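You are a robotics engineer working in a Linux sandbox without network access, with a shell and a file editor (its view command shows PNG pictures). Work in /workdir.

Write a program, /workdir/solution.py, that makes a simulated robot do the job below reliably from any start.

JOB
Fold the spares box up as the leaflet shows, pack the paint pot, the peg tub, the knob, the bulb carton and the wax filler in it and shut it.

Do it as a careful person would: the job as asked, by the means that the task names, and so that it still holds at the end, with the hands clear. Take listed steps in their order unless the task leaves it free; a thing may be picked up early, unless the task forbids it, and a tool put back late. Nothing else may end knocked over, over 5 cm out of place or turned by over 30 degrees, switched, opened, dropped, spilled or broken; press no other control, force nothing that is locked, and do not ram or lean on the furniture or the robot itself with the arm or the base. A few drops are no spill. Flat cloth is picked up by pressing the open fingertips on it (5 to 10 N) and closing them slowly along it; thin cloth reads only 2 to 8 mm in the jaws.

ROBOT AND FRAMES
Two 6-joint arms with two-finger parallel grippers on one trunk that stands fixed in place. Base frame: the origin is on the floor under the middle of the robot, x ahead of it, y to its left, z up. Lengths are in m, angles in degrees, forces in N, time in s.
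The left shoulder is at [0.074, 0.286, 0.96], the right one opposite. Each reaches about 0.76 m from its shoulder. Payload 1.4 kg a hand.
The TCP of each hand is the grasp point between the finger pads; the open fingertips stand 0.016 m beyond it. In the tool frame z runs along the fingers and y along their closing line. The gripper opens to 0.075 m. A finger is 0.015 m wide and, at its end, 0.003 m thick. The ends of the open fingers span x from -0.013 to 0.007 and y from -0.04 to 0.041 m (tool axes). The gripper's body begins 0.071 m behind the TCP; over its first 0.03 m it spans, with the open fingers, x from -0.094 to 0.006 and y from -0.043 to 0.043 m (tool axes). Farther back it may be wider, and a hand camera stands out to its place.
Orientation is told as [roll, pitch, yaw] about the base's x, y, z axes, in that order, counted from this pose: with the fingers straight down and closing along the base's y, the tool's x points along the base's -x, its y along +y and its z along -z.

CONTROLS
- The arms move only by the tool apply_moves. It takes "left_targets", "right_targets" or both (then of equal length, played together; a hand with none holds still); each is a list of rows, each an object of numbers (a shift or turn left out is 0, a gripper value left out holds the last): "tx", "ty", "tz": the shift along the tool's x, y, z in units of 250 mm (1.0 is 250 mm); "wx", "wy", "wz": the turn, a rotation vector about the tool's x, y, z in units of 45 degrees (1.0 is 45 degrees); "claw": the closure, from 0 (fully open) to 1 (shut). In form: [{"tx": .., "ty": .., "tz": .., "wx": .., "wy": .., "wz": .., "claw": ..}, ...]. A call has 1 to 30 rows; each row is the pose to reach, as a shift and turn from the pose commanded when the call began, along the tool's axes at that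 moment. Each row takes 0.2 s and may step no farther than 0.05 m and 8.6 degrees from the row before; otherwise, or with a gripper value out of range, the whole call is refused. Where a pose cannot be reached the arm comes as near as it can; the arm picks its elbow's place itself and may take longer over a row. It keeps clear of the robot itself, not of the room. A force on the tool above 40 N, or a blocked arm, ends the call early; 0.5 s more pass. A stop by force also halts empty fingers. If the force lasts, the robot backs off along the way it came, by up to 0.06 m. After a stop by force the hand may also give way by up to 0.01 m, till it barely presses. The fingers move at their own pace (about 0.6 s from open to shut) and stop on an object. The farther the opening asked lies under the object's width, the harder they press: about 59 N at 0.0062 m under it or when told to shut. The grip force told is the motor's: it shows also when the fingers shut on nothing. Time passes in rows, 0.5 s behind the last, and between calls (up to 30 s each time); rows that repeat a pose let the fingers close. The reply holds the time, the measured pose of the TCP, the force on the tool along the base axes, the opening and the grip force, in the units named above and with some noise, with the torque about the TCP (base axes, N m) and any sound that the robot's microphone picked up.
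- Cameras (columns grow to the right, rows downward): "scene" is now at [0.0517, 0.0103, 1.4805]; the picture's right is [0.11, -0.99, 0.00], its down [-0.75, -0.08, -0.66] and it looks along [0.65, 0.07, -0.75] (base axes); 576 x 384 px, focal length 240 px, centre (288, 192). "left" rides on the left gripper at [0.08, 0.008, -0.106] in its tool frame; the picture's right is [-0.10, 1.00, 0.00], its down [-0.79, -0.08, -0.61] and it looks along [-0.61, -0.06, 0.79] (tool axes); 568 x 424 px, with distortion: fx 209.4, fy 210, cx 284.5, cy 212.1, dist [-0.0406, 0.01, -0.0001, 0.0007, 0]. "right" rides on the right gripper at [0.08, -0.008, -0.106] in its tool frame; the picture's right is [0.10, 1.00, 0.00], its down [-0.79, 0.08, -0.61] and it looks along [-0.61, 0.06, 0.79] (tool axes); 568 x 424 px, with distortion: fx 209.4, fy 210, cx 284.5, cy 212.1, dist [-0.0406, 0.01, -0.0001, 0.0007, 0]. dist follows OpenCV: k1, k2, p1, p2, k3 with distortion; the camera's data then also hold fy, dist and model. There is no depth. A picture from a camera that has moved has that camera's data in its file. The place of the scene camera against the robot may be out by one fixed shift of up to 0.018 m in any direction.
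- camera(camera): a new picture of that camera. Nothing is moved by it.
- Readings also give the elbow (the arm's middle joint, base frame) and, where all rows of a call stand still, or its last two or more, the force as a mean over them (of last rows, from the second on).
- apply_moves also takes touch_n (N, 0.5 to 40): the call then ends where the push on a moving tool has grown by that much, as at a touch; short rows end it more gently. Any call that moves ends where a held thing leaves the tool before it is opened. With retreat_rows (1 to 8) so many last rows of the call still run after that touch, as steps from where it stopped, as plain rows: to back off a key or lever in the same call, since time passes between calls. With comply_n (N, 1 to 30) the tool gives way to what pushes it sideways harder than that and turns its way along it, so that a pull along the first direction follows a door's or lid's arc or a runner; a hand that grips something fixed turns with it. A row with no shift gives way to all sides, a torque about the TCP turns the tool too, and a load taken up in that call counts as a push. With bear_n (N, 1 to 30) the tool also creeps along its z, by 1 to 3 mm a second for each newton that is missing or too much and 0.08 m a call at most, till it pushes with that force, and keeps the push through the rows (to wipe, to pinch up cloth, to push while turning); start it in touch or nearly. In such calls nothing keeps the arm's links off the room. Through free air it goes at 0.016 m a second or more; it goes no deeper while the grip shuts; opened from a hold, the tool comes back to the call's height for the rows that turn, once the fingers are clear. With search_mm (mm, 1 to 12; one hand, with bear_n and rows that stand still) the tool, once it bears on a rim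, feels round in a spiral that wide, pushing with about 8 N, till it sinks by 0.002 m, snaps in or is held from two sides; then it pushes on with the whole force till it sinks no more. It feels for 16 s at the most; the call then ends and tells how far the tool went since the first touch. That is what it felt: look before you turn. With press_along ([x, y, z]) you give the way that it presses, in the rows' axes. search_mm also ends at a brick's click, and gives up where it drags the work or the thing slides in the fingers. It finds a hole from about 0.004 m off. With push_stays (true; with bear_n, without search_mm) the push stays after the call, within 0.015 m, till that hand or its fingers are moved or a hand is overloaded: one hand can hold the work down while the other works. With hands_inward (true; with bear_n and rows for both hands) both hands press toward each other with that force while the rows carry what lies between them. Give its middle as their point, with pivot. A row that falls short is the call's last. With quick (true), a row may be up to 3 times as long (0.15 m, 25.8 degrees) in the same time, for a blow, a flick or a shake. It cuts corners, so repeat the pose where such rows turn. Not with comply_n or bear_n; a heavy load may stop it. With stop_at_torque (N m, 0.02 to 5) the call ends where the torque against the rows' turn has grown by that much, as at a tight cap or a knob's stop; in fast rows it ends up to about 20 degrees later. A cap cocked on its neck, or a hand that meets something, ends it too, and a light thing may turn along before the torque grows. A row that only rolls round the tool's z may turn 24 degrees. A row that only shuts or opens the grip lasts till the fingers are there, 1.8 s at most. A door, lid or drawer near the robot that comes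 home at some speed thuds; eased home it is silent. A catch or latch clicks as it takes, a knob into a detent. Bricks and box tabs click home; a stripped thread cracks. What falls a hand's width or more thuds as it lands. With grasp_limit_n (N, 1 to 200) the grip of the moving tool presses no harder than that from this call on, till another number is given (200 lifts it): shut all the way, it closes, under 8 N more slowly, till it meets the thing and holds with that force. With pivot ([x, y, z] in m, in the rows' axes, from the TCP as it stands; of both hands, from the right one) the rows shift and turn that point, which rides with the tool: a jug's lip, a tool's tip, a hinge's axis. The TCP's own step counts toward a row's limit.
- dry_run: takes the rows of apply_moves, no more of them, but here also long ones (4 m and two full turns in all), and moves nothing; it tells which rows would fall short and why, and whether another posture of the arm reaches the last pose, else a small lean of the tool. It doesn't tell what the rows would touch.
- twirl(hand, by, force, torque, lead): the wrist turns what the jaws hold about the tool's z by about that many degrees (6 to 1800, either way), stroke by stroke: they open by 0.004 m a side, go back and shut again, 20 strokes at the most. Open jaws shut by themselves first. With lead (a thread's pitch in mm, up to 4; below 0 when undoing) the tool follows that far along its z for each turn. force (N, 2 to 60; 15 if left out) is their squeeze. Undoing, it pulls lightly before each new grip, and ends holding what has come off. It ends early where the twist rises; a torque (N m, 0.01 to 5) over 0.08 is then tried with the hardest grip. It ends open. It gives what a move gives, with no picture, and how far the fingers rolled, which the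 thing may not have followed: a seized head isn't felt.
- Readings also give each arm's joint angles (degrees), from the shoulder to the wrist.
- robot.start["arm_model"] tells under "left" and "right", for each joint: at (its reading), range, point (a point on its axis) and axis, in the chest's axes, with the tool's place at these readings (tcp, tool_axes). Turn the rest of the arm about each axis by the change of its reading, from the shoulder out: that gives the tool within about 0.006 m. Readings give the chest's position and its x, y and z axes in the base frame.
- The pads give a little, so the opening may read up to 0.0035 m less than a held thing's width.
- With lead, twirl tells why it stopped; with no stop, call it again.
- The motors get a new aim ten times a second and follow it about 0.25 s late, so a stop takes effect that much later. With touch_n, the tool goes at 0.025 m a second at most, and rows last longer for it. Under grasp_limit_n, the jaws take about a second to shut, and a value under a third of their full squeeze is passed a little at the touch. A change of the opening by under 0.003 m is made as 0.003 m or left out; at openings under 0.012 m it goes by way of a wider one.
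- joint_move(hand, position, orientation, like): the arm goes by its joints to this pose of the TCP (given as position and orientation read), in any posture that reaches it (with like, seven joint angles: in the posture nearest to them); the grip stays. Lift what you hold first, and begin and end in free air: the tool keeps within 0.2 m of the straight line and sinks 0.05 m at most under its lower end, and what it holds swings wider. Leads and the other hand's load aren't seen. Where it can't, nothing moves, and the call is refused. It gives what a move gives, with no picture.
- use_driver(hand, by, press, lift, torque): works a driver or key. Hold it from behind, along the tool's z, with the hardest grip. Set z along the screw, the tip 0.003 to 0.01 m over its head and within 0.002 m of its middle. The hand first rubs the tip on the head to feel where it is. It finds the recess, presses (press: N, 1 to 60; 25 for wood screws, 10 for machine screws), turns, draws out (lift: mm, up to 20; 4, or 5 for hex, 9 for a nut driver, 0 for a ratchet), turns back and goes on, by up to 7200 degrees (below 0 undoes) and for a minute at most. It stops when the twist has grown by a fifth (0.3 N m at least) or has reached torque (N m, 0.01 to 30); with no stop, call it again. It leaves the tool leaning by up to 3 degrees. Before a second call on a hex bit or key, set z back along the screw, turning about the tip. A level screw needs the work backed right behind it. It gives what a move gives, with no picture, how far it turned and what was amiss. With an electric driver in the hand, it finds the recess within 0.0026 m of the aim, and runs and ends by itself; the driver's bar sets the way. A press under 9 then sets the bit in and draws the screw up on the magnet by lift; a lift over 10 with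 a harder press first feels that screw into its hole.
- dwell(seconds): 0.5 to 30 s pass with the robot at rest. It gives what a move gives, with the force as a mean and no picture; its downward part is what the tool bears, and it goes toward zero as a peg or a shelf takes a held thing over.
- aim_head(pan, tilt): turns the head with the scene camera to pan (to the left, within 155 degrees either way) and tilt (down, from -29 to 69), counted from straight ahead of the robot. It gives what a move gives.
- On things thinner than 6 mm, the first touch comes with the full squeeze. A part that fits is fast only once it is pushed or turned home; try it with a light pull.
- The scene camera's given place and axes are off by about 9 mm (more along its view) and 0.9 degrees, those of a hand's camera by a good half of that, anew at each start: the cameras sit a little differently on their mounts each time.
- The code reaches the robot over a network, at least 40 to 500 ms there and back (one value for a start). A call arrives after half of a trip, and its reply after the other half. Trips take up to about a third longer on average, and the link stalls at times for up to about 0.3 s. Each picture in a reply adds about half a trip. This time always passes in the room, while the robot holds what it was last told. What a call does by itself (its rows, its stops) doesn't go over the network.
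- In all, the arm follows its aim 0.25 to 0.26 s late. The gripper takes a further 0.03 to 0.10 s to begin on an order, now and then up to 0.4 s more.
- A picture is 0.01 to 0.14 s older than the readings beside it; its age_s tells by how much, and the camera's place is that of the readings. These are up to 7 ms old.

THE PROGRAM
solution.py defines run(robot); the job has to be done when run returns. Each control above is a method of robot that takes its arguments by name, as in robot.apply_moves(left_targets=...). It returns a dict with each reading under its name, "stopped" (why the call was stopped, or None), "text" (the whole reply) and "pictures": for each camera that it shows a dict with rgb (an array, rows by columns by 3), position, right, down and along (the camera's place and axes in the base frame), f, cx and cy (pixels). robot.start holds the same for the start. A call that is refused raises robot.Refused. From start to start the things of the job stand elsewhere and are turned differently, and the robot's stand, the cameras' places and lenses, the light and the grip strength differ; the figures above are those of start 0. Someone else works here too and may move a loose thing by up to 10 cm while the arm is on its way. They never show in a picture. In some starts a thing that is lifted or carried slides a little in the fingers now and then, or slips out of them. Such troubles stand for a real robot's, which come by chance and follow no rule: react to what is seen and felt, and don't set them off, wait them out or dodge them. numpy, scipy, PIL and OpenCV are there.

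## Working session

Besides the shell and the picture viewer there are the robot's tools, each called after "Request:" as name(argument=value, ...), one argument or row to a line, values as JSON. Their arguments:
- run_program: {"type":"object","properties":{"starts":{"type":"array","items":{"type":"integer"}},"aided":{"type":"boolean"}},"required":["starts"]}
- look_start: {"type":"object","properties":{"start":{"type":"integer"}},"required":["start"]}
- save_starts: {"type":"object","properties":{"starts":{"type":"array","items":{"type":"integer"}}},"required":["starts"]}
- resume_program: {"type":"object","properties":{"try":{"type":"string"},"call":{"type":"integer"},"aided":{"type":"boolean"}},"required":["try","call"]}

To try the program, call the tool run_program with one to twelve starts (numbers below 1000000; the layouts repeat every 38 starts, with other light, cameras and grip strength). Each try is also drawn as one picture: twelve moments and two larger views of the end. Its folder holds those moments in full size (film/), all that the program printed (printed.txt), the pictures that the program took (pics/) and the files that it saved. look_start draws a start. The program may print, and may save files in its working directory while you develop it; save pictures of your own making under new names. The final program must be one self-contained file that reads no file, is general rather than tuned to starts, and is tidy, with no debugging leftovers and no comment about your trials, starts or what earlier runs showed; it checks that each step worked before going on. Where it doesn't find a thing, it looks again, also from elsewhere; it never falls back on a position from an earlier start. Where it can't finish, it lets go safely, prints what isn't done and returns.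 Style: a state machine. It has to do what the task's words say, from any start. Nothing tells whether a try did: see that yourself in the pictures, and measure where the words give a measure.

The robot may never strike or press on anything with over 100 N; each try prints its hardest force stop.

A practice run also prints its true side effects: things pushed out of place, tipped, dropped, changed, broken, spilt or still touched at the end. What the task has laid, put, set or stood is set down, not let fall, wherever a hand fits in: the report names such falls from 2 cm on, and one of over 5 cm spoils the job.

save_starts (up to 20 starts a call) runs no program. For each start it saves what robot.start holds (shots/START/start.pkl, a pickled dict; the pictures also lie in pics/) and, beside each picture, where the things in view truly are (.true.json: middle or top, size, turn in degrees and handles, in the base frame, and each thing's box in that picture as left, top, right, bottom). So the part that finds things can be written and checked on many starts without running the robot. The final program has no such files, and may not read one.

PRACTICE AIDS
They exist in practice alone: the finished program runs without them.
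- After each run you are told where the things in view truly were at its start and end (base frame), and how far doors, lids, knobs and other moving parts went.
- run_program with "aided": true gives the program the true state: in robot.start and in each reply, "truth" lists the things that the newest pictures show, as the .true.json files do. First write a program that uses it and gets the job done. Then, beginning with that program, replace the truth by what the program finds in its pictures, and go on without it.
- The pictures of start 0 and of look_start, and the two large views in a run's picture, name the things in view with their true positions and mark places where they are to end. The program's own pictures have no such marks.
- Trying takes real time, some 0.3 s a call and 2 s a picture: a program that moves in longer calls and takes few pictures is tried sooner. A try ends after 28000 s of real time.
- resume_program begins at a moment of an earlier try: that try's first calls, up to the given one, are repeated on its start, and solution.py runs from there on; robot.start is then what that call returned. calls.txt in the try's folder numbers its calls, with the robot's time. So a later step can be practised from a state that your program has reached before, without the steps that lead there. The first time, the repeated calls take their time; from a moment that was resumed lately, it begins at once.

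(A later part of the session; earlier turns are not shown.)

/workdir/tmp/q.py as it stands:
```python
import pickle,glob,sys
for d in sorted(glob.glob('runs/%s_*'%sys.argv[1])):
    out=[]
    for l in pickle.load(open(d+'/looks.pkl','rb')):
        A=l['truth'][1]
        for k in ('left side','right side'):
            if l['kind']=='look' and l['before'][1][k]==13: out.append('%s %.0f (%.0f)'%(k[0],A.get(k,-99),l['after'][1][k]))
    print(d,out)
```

Request:
run_program(
  starts=[19,31,12,36,30,20],
  aided=true,
)

```text
start 19: the program ran to its end; ended at 2538 s after 1066 calls; force stops 0; side effects: none; picture: runs/083_start19/film.png
truly, at the start (base frame, m): spares box middle [0.338, 0.176, 0.741], turned -81.0 degrees; paint pot middle [0.496, -0.001, 0.77], turned 11.0 degrees; spares box inside top [0.339, 0.176, 0.743], turned -81.0 degrees; peg tub middle [0.583, -0.006, 0.765], turned 11.0 degrees; knob middle [0.513, -0.087, 0.766], turned 11.0 degrees; bulb carton middle [0.599, -0.1, 0.768], turned 19.0 degrees; wax filler middle [0.553, -0.184, 0.762], turned 6.0 degrees; spares box right side middle [0.358, 0.047, 0.741], turned to 0.0 degrees (shut 90.0, open 0.0); spares box front wall middle [0.238, 0.16, 0.741], turned to -0.0 degrees (shut 90.0, open 0.0); spares box right front ear middle [0.256, 0.031, 0.741], turned to -0.0 degrees (shut 90.0, open 0.0); spares box wall top middle [0.212, 0.156, 0.741], turned to -0.0 degrees (shut 90.0, open 0.0); spares box inner wall middle [0.186, 0.152, 0.741], turned to -0.0 degrees (shut 90.0, open 0.0); spares box back wall middle [0.437, 0.191, 0.741], turned to -0.0 degrees (shut 90.0, open 0.0); spares box right back ear middle [0.456, 0.063, 0.741], turned to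 0.0 degrees (shut 90.0, open 0.0); spares box left side middle [0.318, 0.304, 0.741], turned to 0.0 degrees (shut 90.0, open 0.0); spares box left front ear middle [0.216, 0.288, 0.741], turned to -0.0 degrees (shut 90.0, open 0.0)
truly, at the end (base frame, m): spares box inside top [0.446, 0.157, 0.743], turned -55.0 degrees; spares box left side middle [0.384, 0.244, 0.765], turned to 89.6 degrees (shut 90.0, open 0.0); spares box left lid wing middle [0.39, 0.243, 0.767], turned to 87.8 degrees (shut 90.0, open 0.0); spares box lid middle [0.45, 0.159, 0.785], turned to 94.0 degrees (shut 90.0, open 0.0); spares box wall top middle [0.384, 0.114, 0.789], turned to 79.4 degrees (shut 90.0, open 0.0); spares box back wall middle [0.508, 0.2, 0.765], turned to 88.7 degrees (shut 90.0, open 0.0)
truly, parts that move: spares box right side turns from 90 (shut) to 0 (open) degrees: 0 at the start, 0 to 135.1 on the way, 89.6 at the end; spares box front wall turns from 90 (shut) to 0 (open) degrees: -0 at the start, -0 to 91.1 on the way, 89.5 at the end; spares box right front ear turns from 90 (shut) to 0 (open) degrees: -0 at the start, -1.1 to 138.4 on the way, 89.6 at the end; spares box wall top turns from 90 (shut) to 0 (open) degrees: -0 at the start, -1.4 to 97.6 on the way, 79.4 at the end; spares box inner wall turns from 90 (shut) to 0 (open) degrees: -0 at the start, -1 to 111.5 on the way, 99.6 at the end; spares box back wall turns from 90 (shut) to 0 (open) degrees: -0 at the start, -1.7 to 90.5 on the way, 88.7 at the end; spares box right back ear turns from 90 (shut) to 0 (open) degrees: 0 at the start, -3.1 to 139 on the way, 86.2 at the end; spares box left side turns from 90 (shut) to 0 (open) degrees: 0 at the start, 0 to 135.8 on the way, 89.6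 at the end

start 31: the program ran to its end; ended at 1680 s after 851 calls; force stops 0; side effects: none; picture: runs/083_start31/film.png
truly, at the start (base frame, m): spares box middle [0.332, 0.071, 0.741], turned -109.0 degrees; paint pot middle [0.531, -0.229, 0.77], turned -103.0 degrees; spares box inside top [0.334, 0.071, 0.743], turned -109.0 degrees; peg tub middle [0.491, -0.306, 0.765], turned -103.0 degrees; knob middle [0.446, -0.21, 0.766], turned -103.0 degrees; bulb carton middle [0.399, -0.283, 0.768], turned -95.0 degrees; wax filler middle [0.341, -0.206, 0.762], turned -108.0 degrees; spares box front wall middle [0.237, 0.104, 0.741], turned to -0.0 degrees (shut 90.0, open 0.0); spares box wall top middle [0.212, 0.113, 0.741], turned to -0.0 degrees (shut 90.0, open 0.0); spares box right side middle [0.29, -0.052, 0.741], turned to 0.0 degrees (shut 90.0, open 0.0); spares box right front ear middle [0.193, -0.018, 0.741], turned to -0.0 degrees (shut 90.0, open 0.0); spares box inner wall middle [0.187, 0.121, 0.741], turned to -0.0 degrees (shut 90.0, open 0.0); spares box back wall middle [0.427, 0.039, 0.741], turned to -0.0 degrees (shut 90.0, open 0.0); spares box left side middle [0.374, 0.194, 0.741], turned to 0.0 degrees (shut 90.0, open 0.0); spares box right back ear middle [0.384, -0.084, 0.741], turned to 0.0 degrees (shut 90.0, open 0.0); spares box left front ear middle [0.278, 0.228, 0.741], turned to -0.0 degrees (shut 90.0, open 0.0)
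truly, at the end (base frame, m): spares box inside top [0.484, 0.027, 0.743], turned -67.0 degrees; spares board middle [0.432, -0.25, 0.746], turned -103.0 degrees
truly, parts that move: spares box front wall turns from 90 (shut) to 0 (open) degrees: -0 at the start, -0 to 90.9 on the way, 89.5 at the end; spares box wall top turns from 90 (shut) to 0 (open) degrees: -0 at the start, -0 to 97.3 on the way, 79.3 at the end; spares box right side turns from 90 (shut) to 0 (open) degrees: 0 at the start, -0.2 to 135.5 on the way, 89.6 at the end; spares box right front ear turns from 90 (shut) to 0 (open) degrees: -0 at the start, -1.5 to 138.4 on the way, 89.6 at the end; spares box inner wall turns from 90 (shut) to 0 (open) degrees: -0 at the start, -0 to 108.6 on the way, 99.7 at the end; spares box back wall turns from 90 (shut) to 0 (open) degrees: -0 at the start, -0.2 to 90.5 on the way, 89.8 at the end; spares box left side turns from 90 (shut) to 0 (open) degrees: 0 at the start, -0.1 to 135.2 on the way, 89.5 at the end; spares box right back ear turns from 90 (shut) to 0 (open) degrees: 0 at the start, -5 to 138.1 on the way, 85.4 at the end

start 12: the program ran to its end; ended at 969 s after 461 calls; force stops 0; side effects: none; picture: runs/083_start12/film.png
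truly, at the start (base frame, m): spares box middle [0.418, 0.291, 0.741], turned -112.0 degrees; paint pot middle [0.64, -0.123, 0.77], turned -132.0 degrees; spares box inside top [0.419, 0.29, 0.743], turned -112.0 degrees; peg tub middle [0.567, -0.171, 0.765], turned -132.0 degrees; knob middle [0.575, -0.065, 0.766], turned -132.0 degrees; bulb carton middle [0.498, -0.106, 0.768], turned -124.0 degrees; wax filler middle [0.484, -0.011, 0.762], turned -137.0 degrees; spares box right side middle [0.369, 0.17, 0.741], turned to 0.0 degrees (shut 90.0, open 0.0); spares box right front ear middle [0.274, 0.208, 0.741], turned to -0.0 degrees (shut 90.0, open 0.0); spares box right back ear middle [0.462, 0.133, 0.741], turned to 0.0 degrees (shut 90.0, open 0.0); spares box front wall middle [0.325, 0.328, 0.741], turned to -0.0 degrees (shut 90.0, open 0.0); spares box back wall middle [0.511, 0.253, 0.741], turned to -0.0 degrees (shut 90.0, open 0.0); spares box wall top middle [0.3, 0.338, 0.741], turned to -0.0 degrees (shut 90.0, open 0.0); spares box inner wall middle [0.276, 0.348, 0.741], turned to 0.0 degrees (shut 90.0, open 0.0); spares box right lid wing middle [0.557, 0.105, 0.741], turned to 0.0 degrees (shut 90.0, open 0.0); spares box lid middle [0.599, 0.217, 0.741], turned to 0.0 degrees (shut 90.0, open 0.0)
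truly, at the end (base frame, m): spares box middle [0.414, 0.226, 0.742], turned -71.0 degrees; paint pot middle [0.64, -0.123, 0.77], turned -132.0 degrees; spares box inside top [0.416, 0.226, 0.743], turned -71.0 degrees; peg tub middle [0.567, -0.171, 0.765], turned -132.0 degrees; knob middle [0.575, -0.065, 0.766], turned -132.0 degrees; bulb carton middle [0.498, -0.106, 0.768], turned -124.0 degrees; wax filler middle [0.484, -0.011, 0.762], turned -137.0 degrees; spares box left front ear middle [0.276, 0.316, 0.742], turned to 0.6 degrees (shut 90.0, open 0.0); spares box left side middle [0.373, 0.349, 0.741], turned to -0.0 degrees (shut 90.0, open 0.0); spares box left back ear middle [0.468, 0.38, 0.742], turned to 0.0 degrees (shut 90.0, open 0.0); spares box front wall middle [0.319, 0.194, 0.742], turned to 0.7 degrees (shut 90.0, open 0.0); spares box wall top middle [0.294, 0.185, 0.742], turned to -0.8 degrees (shut 90.0, open 0.0); spares box inner wall middle [0.269, 0.177, 0.742], turned to -0.5 degrees (shut 90.0, open 0.0)
truly, parts that move: spares box right side turns from 90 (shut) to 0 (open) degrees: 0 at the start, 0 to 10.7 on the way, -0 at the end; spares box right front ear turns from 90 (shut) to 0 (open) degrees: -0 at the start, -0 to 0.7 on the way, 0.7 at the end; spares box right back ear turns from 90 (shut) to 0 (open) degrees: 0 at the start, 0 to 0.1 on the way, 0.1 at the end; spares box front wall turns from 90 (shut) to 0 (open) degrees: -0 at the start, -0 to 1.6 on the way, 0.7 at the end; spares box back wall turns from 90 (shut) to 0 (open) degrees: -0 at the start, -0.1 to 3 on the way, -0 at the end; spares box wall top turns from 90 (shut) to 0 (open) degrees: -0 at the start, -1 to -0 on the way, -0.8 at the end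; spares box inner wall turns from 90 (shut) to 0 (open) degrees: 0 at the start, -0.6 to 0 on the way, -0.5 at the end; spares box right lid wing turns from 90 (shut) to 0 (open) degrees: 0 at the start, 0 to 1.4 on the way, 1.3 at the end

start 36: the program ran to its end; ended at 2003 s after 933 calls; force stops 0; side effects: none; picture: runs/083_start36/film.png
truly, at the start (base frame, m): spares box middle [0.373, 0.126, 0.741], turned -41.0 degrees; paint pot middle [0.653, -0.179, 0.77], turned 165.0 degrees; spares box inside top [0.374, 0.127, 0.743], turned -41.0 degrees; peg tub middle [0.578, -0.136, 0.765], turned 165.0 degrees; knob middle [0.676, -0.095, 0.766], turned 165.0 degrees; bulb carton middle [0.604, -0.045, 0.768], turned 173.0 degrees; wax filler middle [0.683, 0.01, 0.762], turned 160.0 degrees; spares box left side middle [0.275, 0.211, 0.741], turned to 0.0 degrees (shut 90.0, open 0.0); spares box left front ear middle [0.208, 0.133, 0.741], turned to -0.0 degrees (shut 90.0, open 0.0); spares box front wall middle [0.308, 0.05, 0.741], turned to -0.0 degrees (shut 90.0, open 0.0); spares box wall top middle [0.29, 0.03, 0.741], turned to -0.0 degrees (shut 90.0, open 0.0); spares box left back ear middle [0.34, 0.286, 0.741], turned to 0.0 degrees (shut 90.0, open 0.0); spares box back wall middle [0.439, 0.202, 0.741], turned to -0.0 degrees (shut 90.0, open 0.0); spares box inner wall middle [0.273, 0.01, 0.741], turned to 0.0 degrees (shut 90.0, open 0.0); spares box right side middle [0.472, 0.041, 0.741], turned to 0.0 degrees (shut 90.0, open 0.0); spares box right front ear middle [0.405, -0.037, 0.741], turned to -0.0 degrees (shut 90.0, open 0.0)
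truly, at the end (base frame, m): spares box middle [0.364, 0.12, 0.741], turned -95.0 degrees; paint pot middle [0.653, -0.179, 0.77], turned 165.0 degrees; spares box inside top [0.365, 0.12, 0.743], turned -95.0 degrees; peg tub middle [0.578, -0.136, 0.765], turned 165.0 degrees; knob middle [0.676, -0.095, 0.766], turned 165.0 degrees; bulb carton middle [0.604, -0.045, 0.768], turned 173.0 degrees; wax filler middle [0.683, 0.01, 0.762], turned 160.0 degrees; box leaflet middle [0.36, 0.632, 0.873], turned -41.0 degrees; spares box left side middle [0.373, 0.227, 0.765], turned to 88.9 degrees (shut 90.0, open 0.0); spares box left lid wing middle [0.51, 0.214, 0.83], turned to 74.9 degrees (shut 90.0, open 0.0); spares box wall top middle [0.29, 0.127, 0.789], turned to 82.2 degrees (shut 90.0, open 0.0); spares box left back ear middle [0.448, 0.194, 0.765], turned to 81.7 degrees (shut 90.0, open 0.0); spares box front wall middle [0.287, 0.127, 0.765], turned to 89.4 degrees (shut 90.0, open 0.0); spares box inner wall middle [0.294, 0.127, 0.766], turned to 96.8 degrees (shut 90.0, open 0.0)
truly, parts that move: spares box left side turns from 90 (shut) to 0 (open) degrees: 0 at the start, 0 to 135.4 on the way, 88.9 at the end; spares box left front ear turns from 90 (shut) to 0 (open) degrees: -0 at the start, -1.4 to 139.1 on the way, 89.6 at the end; spares box front wall turns from 90 (shut) to 0 (open) degrees: -0 at the start, -0 to 90.9 on the way, 89.4 at the end; spares box wall top turns from 90 (shut) to 0 (open) degrees: -0 at the start, -2.6 to 97.9 on the way, 82.2 at the end; spares box left back ear turns from 90 (shut) to 0 (open) degrees: 0 at the start, -5 to 138.4 on the way, 81.7 at the end; spares box back wall turns from 90 (shut) to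 0 (open) degrees: -0 at the start, -0.8 to 26.4 on the way, 15.9 at the end; spares box inner wall turns from 90 (shut) to 0 (open) degrees: 0 at the start, -2.1 to 107.2 on the way, 96.8 at the end; spares box right side turns from 90 (shut) to 0 (open) degrees: 0 at the start, 0 to 135.5 on the way, 88.9 at the end

start 30: the program ran to its end; ended at 1095 s after 427 calls; force stops 0; side effects: none; picture: runs/083_start30/film.png
truly, at the start (base frame, m): spares box middle [0.341, 0.218, 0.741], turned -82.0 degrees; paint pot middle [0.474, -0.064, 0.77], turned 106.0 degrees; spares box inside top [0.343, 0.218, 0.743], turned -82.0 degrees; peg tub middle [0.472, 0.023, 0.765], turned 106.0 degrees; knob middle [0.558, -0.04, 0.766], turned 106.0 degrees; bulb carton middle [0.564, 0.048, 0.768], turned 114.0 degrees; wax filler middle [0.651, 0.008, 0.762], turned 101.0 degrees; spares box back wall middle [0.44, 0.231, 0.741], turned to -0.0 degrees (shut 90.0, open 0.0); spares box right side middle [0.359, 0.089, 0.741], turned to 0.0 degrees (shut 90.0, open 0.0); spares box front wall middle [0.241, 0.204, 0.741], turned to -0.0 degrees (shut 90.0, open 0.0); spares box right back ear middle [0.457, 0.103, 0.741], turned to 0.0 degrees (shut 90.0, open 0.0); spares box wall top middle [0.215, 0.2, 0.741], turned to -0.0 degrees (shut 90.0, open 0.0); spares box right front ear middle [0.257, 0.075, 0.741], turned to -0.0 degrees (shut 90.0, open 0.0); spares box left side middle [0.323, 0.347, 0.741], turned to 0.0 degrees (shut 90.0, open 0.0); spares box inner wall middle [0.189, 0.197, 0.741], turned to 0.0 degrees (shut 90.0, open 0.0); spares box left back ear middle [0.422, 0.36, 0.741], turned to 0.0 degrees (shut 90.0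, open 0.0)
truly, at the end (base frame, m): spares box middle [0.513, 0.225, 0.742], turned -81.0 degrees; paint pot middle [0.474, -0.064, 0.77], turned 106.0 degrees; spares box inside top [0.514, 0.225, 0.743], turned -81.0 degrees; peg tub middle [0.472, 0.023, 0.765], turned 106.0 degrees; knob middle [0.558, -0.04, 0.766], turned 106.0 degrees; bulb carton middle [0.564, 0.048, 0.768], turned 114.0 degrees; wax filler middle [0.651, 0.008, 0.762], turned 101.0 degrees; box leaflet middle [0.219, 0.633, 0.873], turned -57.0 degrees; spares box left front ear middle [0.392, 0.338, 0.745], turned to 0.2 degrees (shut 90.0, open 0.0); spares box left side middle [0.493, 0.354, 0.745], turned to 9.2 degrees (shut 90.0, open 0.0); spares box inner wall middle [0.361, 0.202, 0.742], turned to -0.4 degrees (shut 90.0, open 0.0); spares box wall top middle [0.387, 0.206, 0.742], turned to -0.3 degrees (shut 90.0, open 0.0); spares box front wall middle [0.414, 0.21, 0.742], turned to 0.4 degrees (shut 90.0, open 0.0)
truly, parts that move: spares box back wall turns from 90 (shut) to 0 (open) degrees: -0 at the start, -0.1 to 14.7 on the way, -0 at the end; spares box right side turns from 90 (shut) to 0 (open) degrees: 0 at the start, -0.1 to 134.7 on the way, 77.4 at the end; spares box front wall turns from 90 (shut) to 0 (open) degrees: -0 at the start, -0 to 2.4 on the way, 0.4 at the end; spares box right back ear turns from 90 (shut) to 0 (open) degrees: 0 at the start, -0.6 to 2 on the way, 0.3 at the end; spares box wall top turns from 90 (shut) to 0 (open) degrees: -0 at the start, -1.5 to -0 on the way, -0.3 at the end; spares box right front ear turns from 90 (shut) to 0 (open) degrees: -0 at the start, -0.9 to 0.2 on the way, -0.9 at the end; spares box left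 side turns from 90 (shut) to 0 (open) degrees: 0 at the start, -0.2 to 53.9 on the way, 9.2 at the end; spares box inner wall turns from 90 (shut) to 0 (open) degrees: 0 at the start, -1.1 to 0 on the way, -0.4 at the end

start 20: the program ran to its end; ended at 2331 s after 1058 calls; force stops 0; side effects: none; picture: runs/083_start20/film.png
truly, at the start (base frame, m): spares box middle [0.278, 0.117, 0.741], turned -47.0 degrees; paint pot middle [0.479, -0.109, 0.77], turned 113.0 degrees; spares box inside top [0.28, 0.118, 0.743], turned -47.0 degrees; peg tub middle [0.466, -0.023, 0.765], turned 113.0 degrees; knob middle [0.559, -0.074, 0.766], turned 113.0 degrees; bulb carton middle [0.554, 0.013, 0.768], turned 121.0 degrees; wax filler middle [0.646, -0.015, 0.762], turned 108.0 degrees; spares box back wall middle [0.352, 0.185, 0.741], turned to -0.0 degrees (shut 90.0, open 0.0); spares box lid middle [0.421, 0.25, 0.741], turned to -0.0 degrees (shut 90.0, open 0.0); spares box right back ear middle [0.44, 0.09, 0.741], turned to 0.0 degrees (shut 90.0, open 0.0); spares box right side middle [0.367, 0.022, 0.741], turned to 0.0 degrees (shut 90.0, open 0.0); spares box right lid wing middle [0.505, 0.164, 0.741], turned to 0.0 degrees (shut 90.0, open 0.0); spares box left back ear middle [0.263, 0.28, 0.741], turned to 0.0 degrees (shut 90.0, open 0.0); spares box left lid wing middle [0.342, 0.34, 0.741], turned to 0.0 degrees (shut 90.0, open 0.0); spares box left side middle [0.19, 0.212, 0.741], turned to 0.0 degrees (shut 90.0, open 0.0); spares box front wall middle [0.205, 0.049, 0.741], turned to -0.0 degrees (shut 90.0, open 0.0)
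truly, at the end (base frame, m): spares box inside top [0.461, 0.161, 0.743], turned -56.0 degrees; box leaflet middle [0.261, 0.669, 0.873], turned -50.0 degrees; spares box left side middle [0.4, 0.248, 0.765], turned to 89.6 degrees (shut 90.0, open 0.0); spares box left lid wing middle [0.407, 0.248, 0.767], turned to 87.8 degrees (shut 90.0, open 0.0); spares box lid middle [0.465, 0.164, 0.785], turned to 95.2 degrees (shut 90.0, open 0.0)
truly, parts that move: spares box back wall turns from 90 (shut) to 0 (open) degrees: -0 at the start, -1 to 90.6 on the way, 87.5 at the end; spares box lid turns from 90 (shut) to 0 (open) degrees: -0 at the start, -3 to 95.3 on the way, 95.2 at the end; spares box right back ear turns from 90 (shut) to 0 (open) degrees: 0 at the start, -2.5 to 138.9 on the way, 90 at the end; spares box right side turns from 90 (shut) to 0 (open) degrees: 0 at the start, 0 to 135 on the way, 89.7 at the end; spares box right lid wing turns from 90 (shut) to 0 (open) degrees: 0 at the start, 0 to 146.9 on the way, 87.8 at the end; spares box left back ear turns from 90 (shut) to 0 (open) degrees: 0 at the start, -3.9 to 137.5 on the way, 90 at the end; spares box left lid wing turns from 90 (shut) to 0 (open) degrees: 0 at the start, 0 to 138.5 on the way, 87.8 at the end; spares box left side turns from 90 (shut) to 0 (open) degrees: 0 at the start, 0 to 135 on the way, 89.6 at the end
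```

```bash
cd /workdir && dev/sm 083 | cut -c1-700; python3 tmp/q.py 083
```

```text
12: LS [right hand has slipped off card] RS [left hand has slipped off card] LS [right hand has slipped off card] LS [right hand has slipped off card] LS [right hand has slipped off card] LS [right hand has slipped off card] LS [right hand has slipped off card] LS [right hand has slipped off card] give_up Not done: left side, right side, left front ear, left back ear, right front ear, right back ear, front wall, i END #461 t=968 cpu=174
19: RS [left hand has slipped off card] RS LS LS LS RFE LFE LBE RBE [jaws read 18 mm where they should hold card] RBE FW IW LW TK [jaws read 7 mm where they should hold card] LBE RW LW+ RW+ BW P P P P P LID Done: the box is folded, packed and shut. END #1066 t=2537 cpu=148
20: RS LS LS LFE RFE LBE RBE FW IW TK RW LW RW+ BW P P P P P P LID PR [a move was stopped: stopped in row 8 (left hand): held th] PR Done: the box is folded, packed and shut. END #1058 t=2330 cpu=172
30: RS [left hand has slipped off card] RS [left hand has slipped off card] RS [left hand has slipped off card] RS LS LS [a move was stopped: stopped in row 24 (right hand): arm w] LS [a move was stopped: stopped in row 24 (right hand): arm w] LS [a move was stopped: stopped in row 24 (right hand): arm w] LS [a move was stopped: stopped in row 24 (right hand): arm w] LS [a move was stopped: stopped in row 24 (right hand): arm w] give_up Not done: left side, left front ear, left back ear, right front ear, right back ear, front wall, inner wall, l END #427 t=1095 cpu=154
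31: LS RS RS LFE RFE RBE LBE FW IW LW RW TK LW+ RW+ BW P P [jaws missed bulb carton] P P P P LID Done: the box is folded, packed and shut. END #851 t=1680 cpu=86
36: RS LS LS LS LFE LBE RFE RBE FW IW TK LW RW LW+ RW+ BW BW BW BW BW BW BW BW give_up Not done: left lid wing further, back wall, packing, shutting END #933 t=2003 cpu=105
runs/083_start12 []
runs/083_start19 ['r 11 (12)']
runs/083_start20 ['r 10 (11)']
runs/083_start30 ['r 10 (10)']
runs/083_start31 ['l 11 (12)']
runs/083_start36 ['r 10 (10)']
```

```bash
cd /workdir; ls; wc -l src/*
```

```text
dev
log.txt
pics
runs
shots
solution.py
src
start0
tmp
   272 src/1_geometry.py
   142 src/2_box.py
   352 src/3_vision.py
   113 src/3b_spares.py
   231 src/4_rig.py
   273 src/5_plan.py
   131 src/5b_packplan.py
   422 src/6_folds.py
   205 src/7_performer.py
   128 src/8_packer.py
   237 src/9_job.py
  2506 total
```

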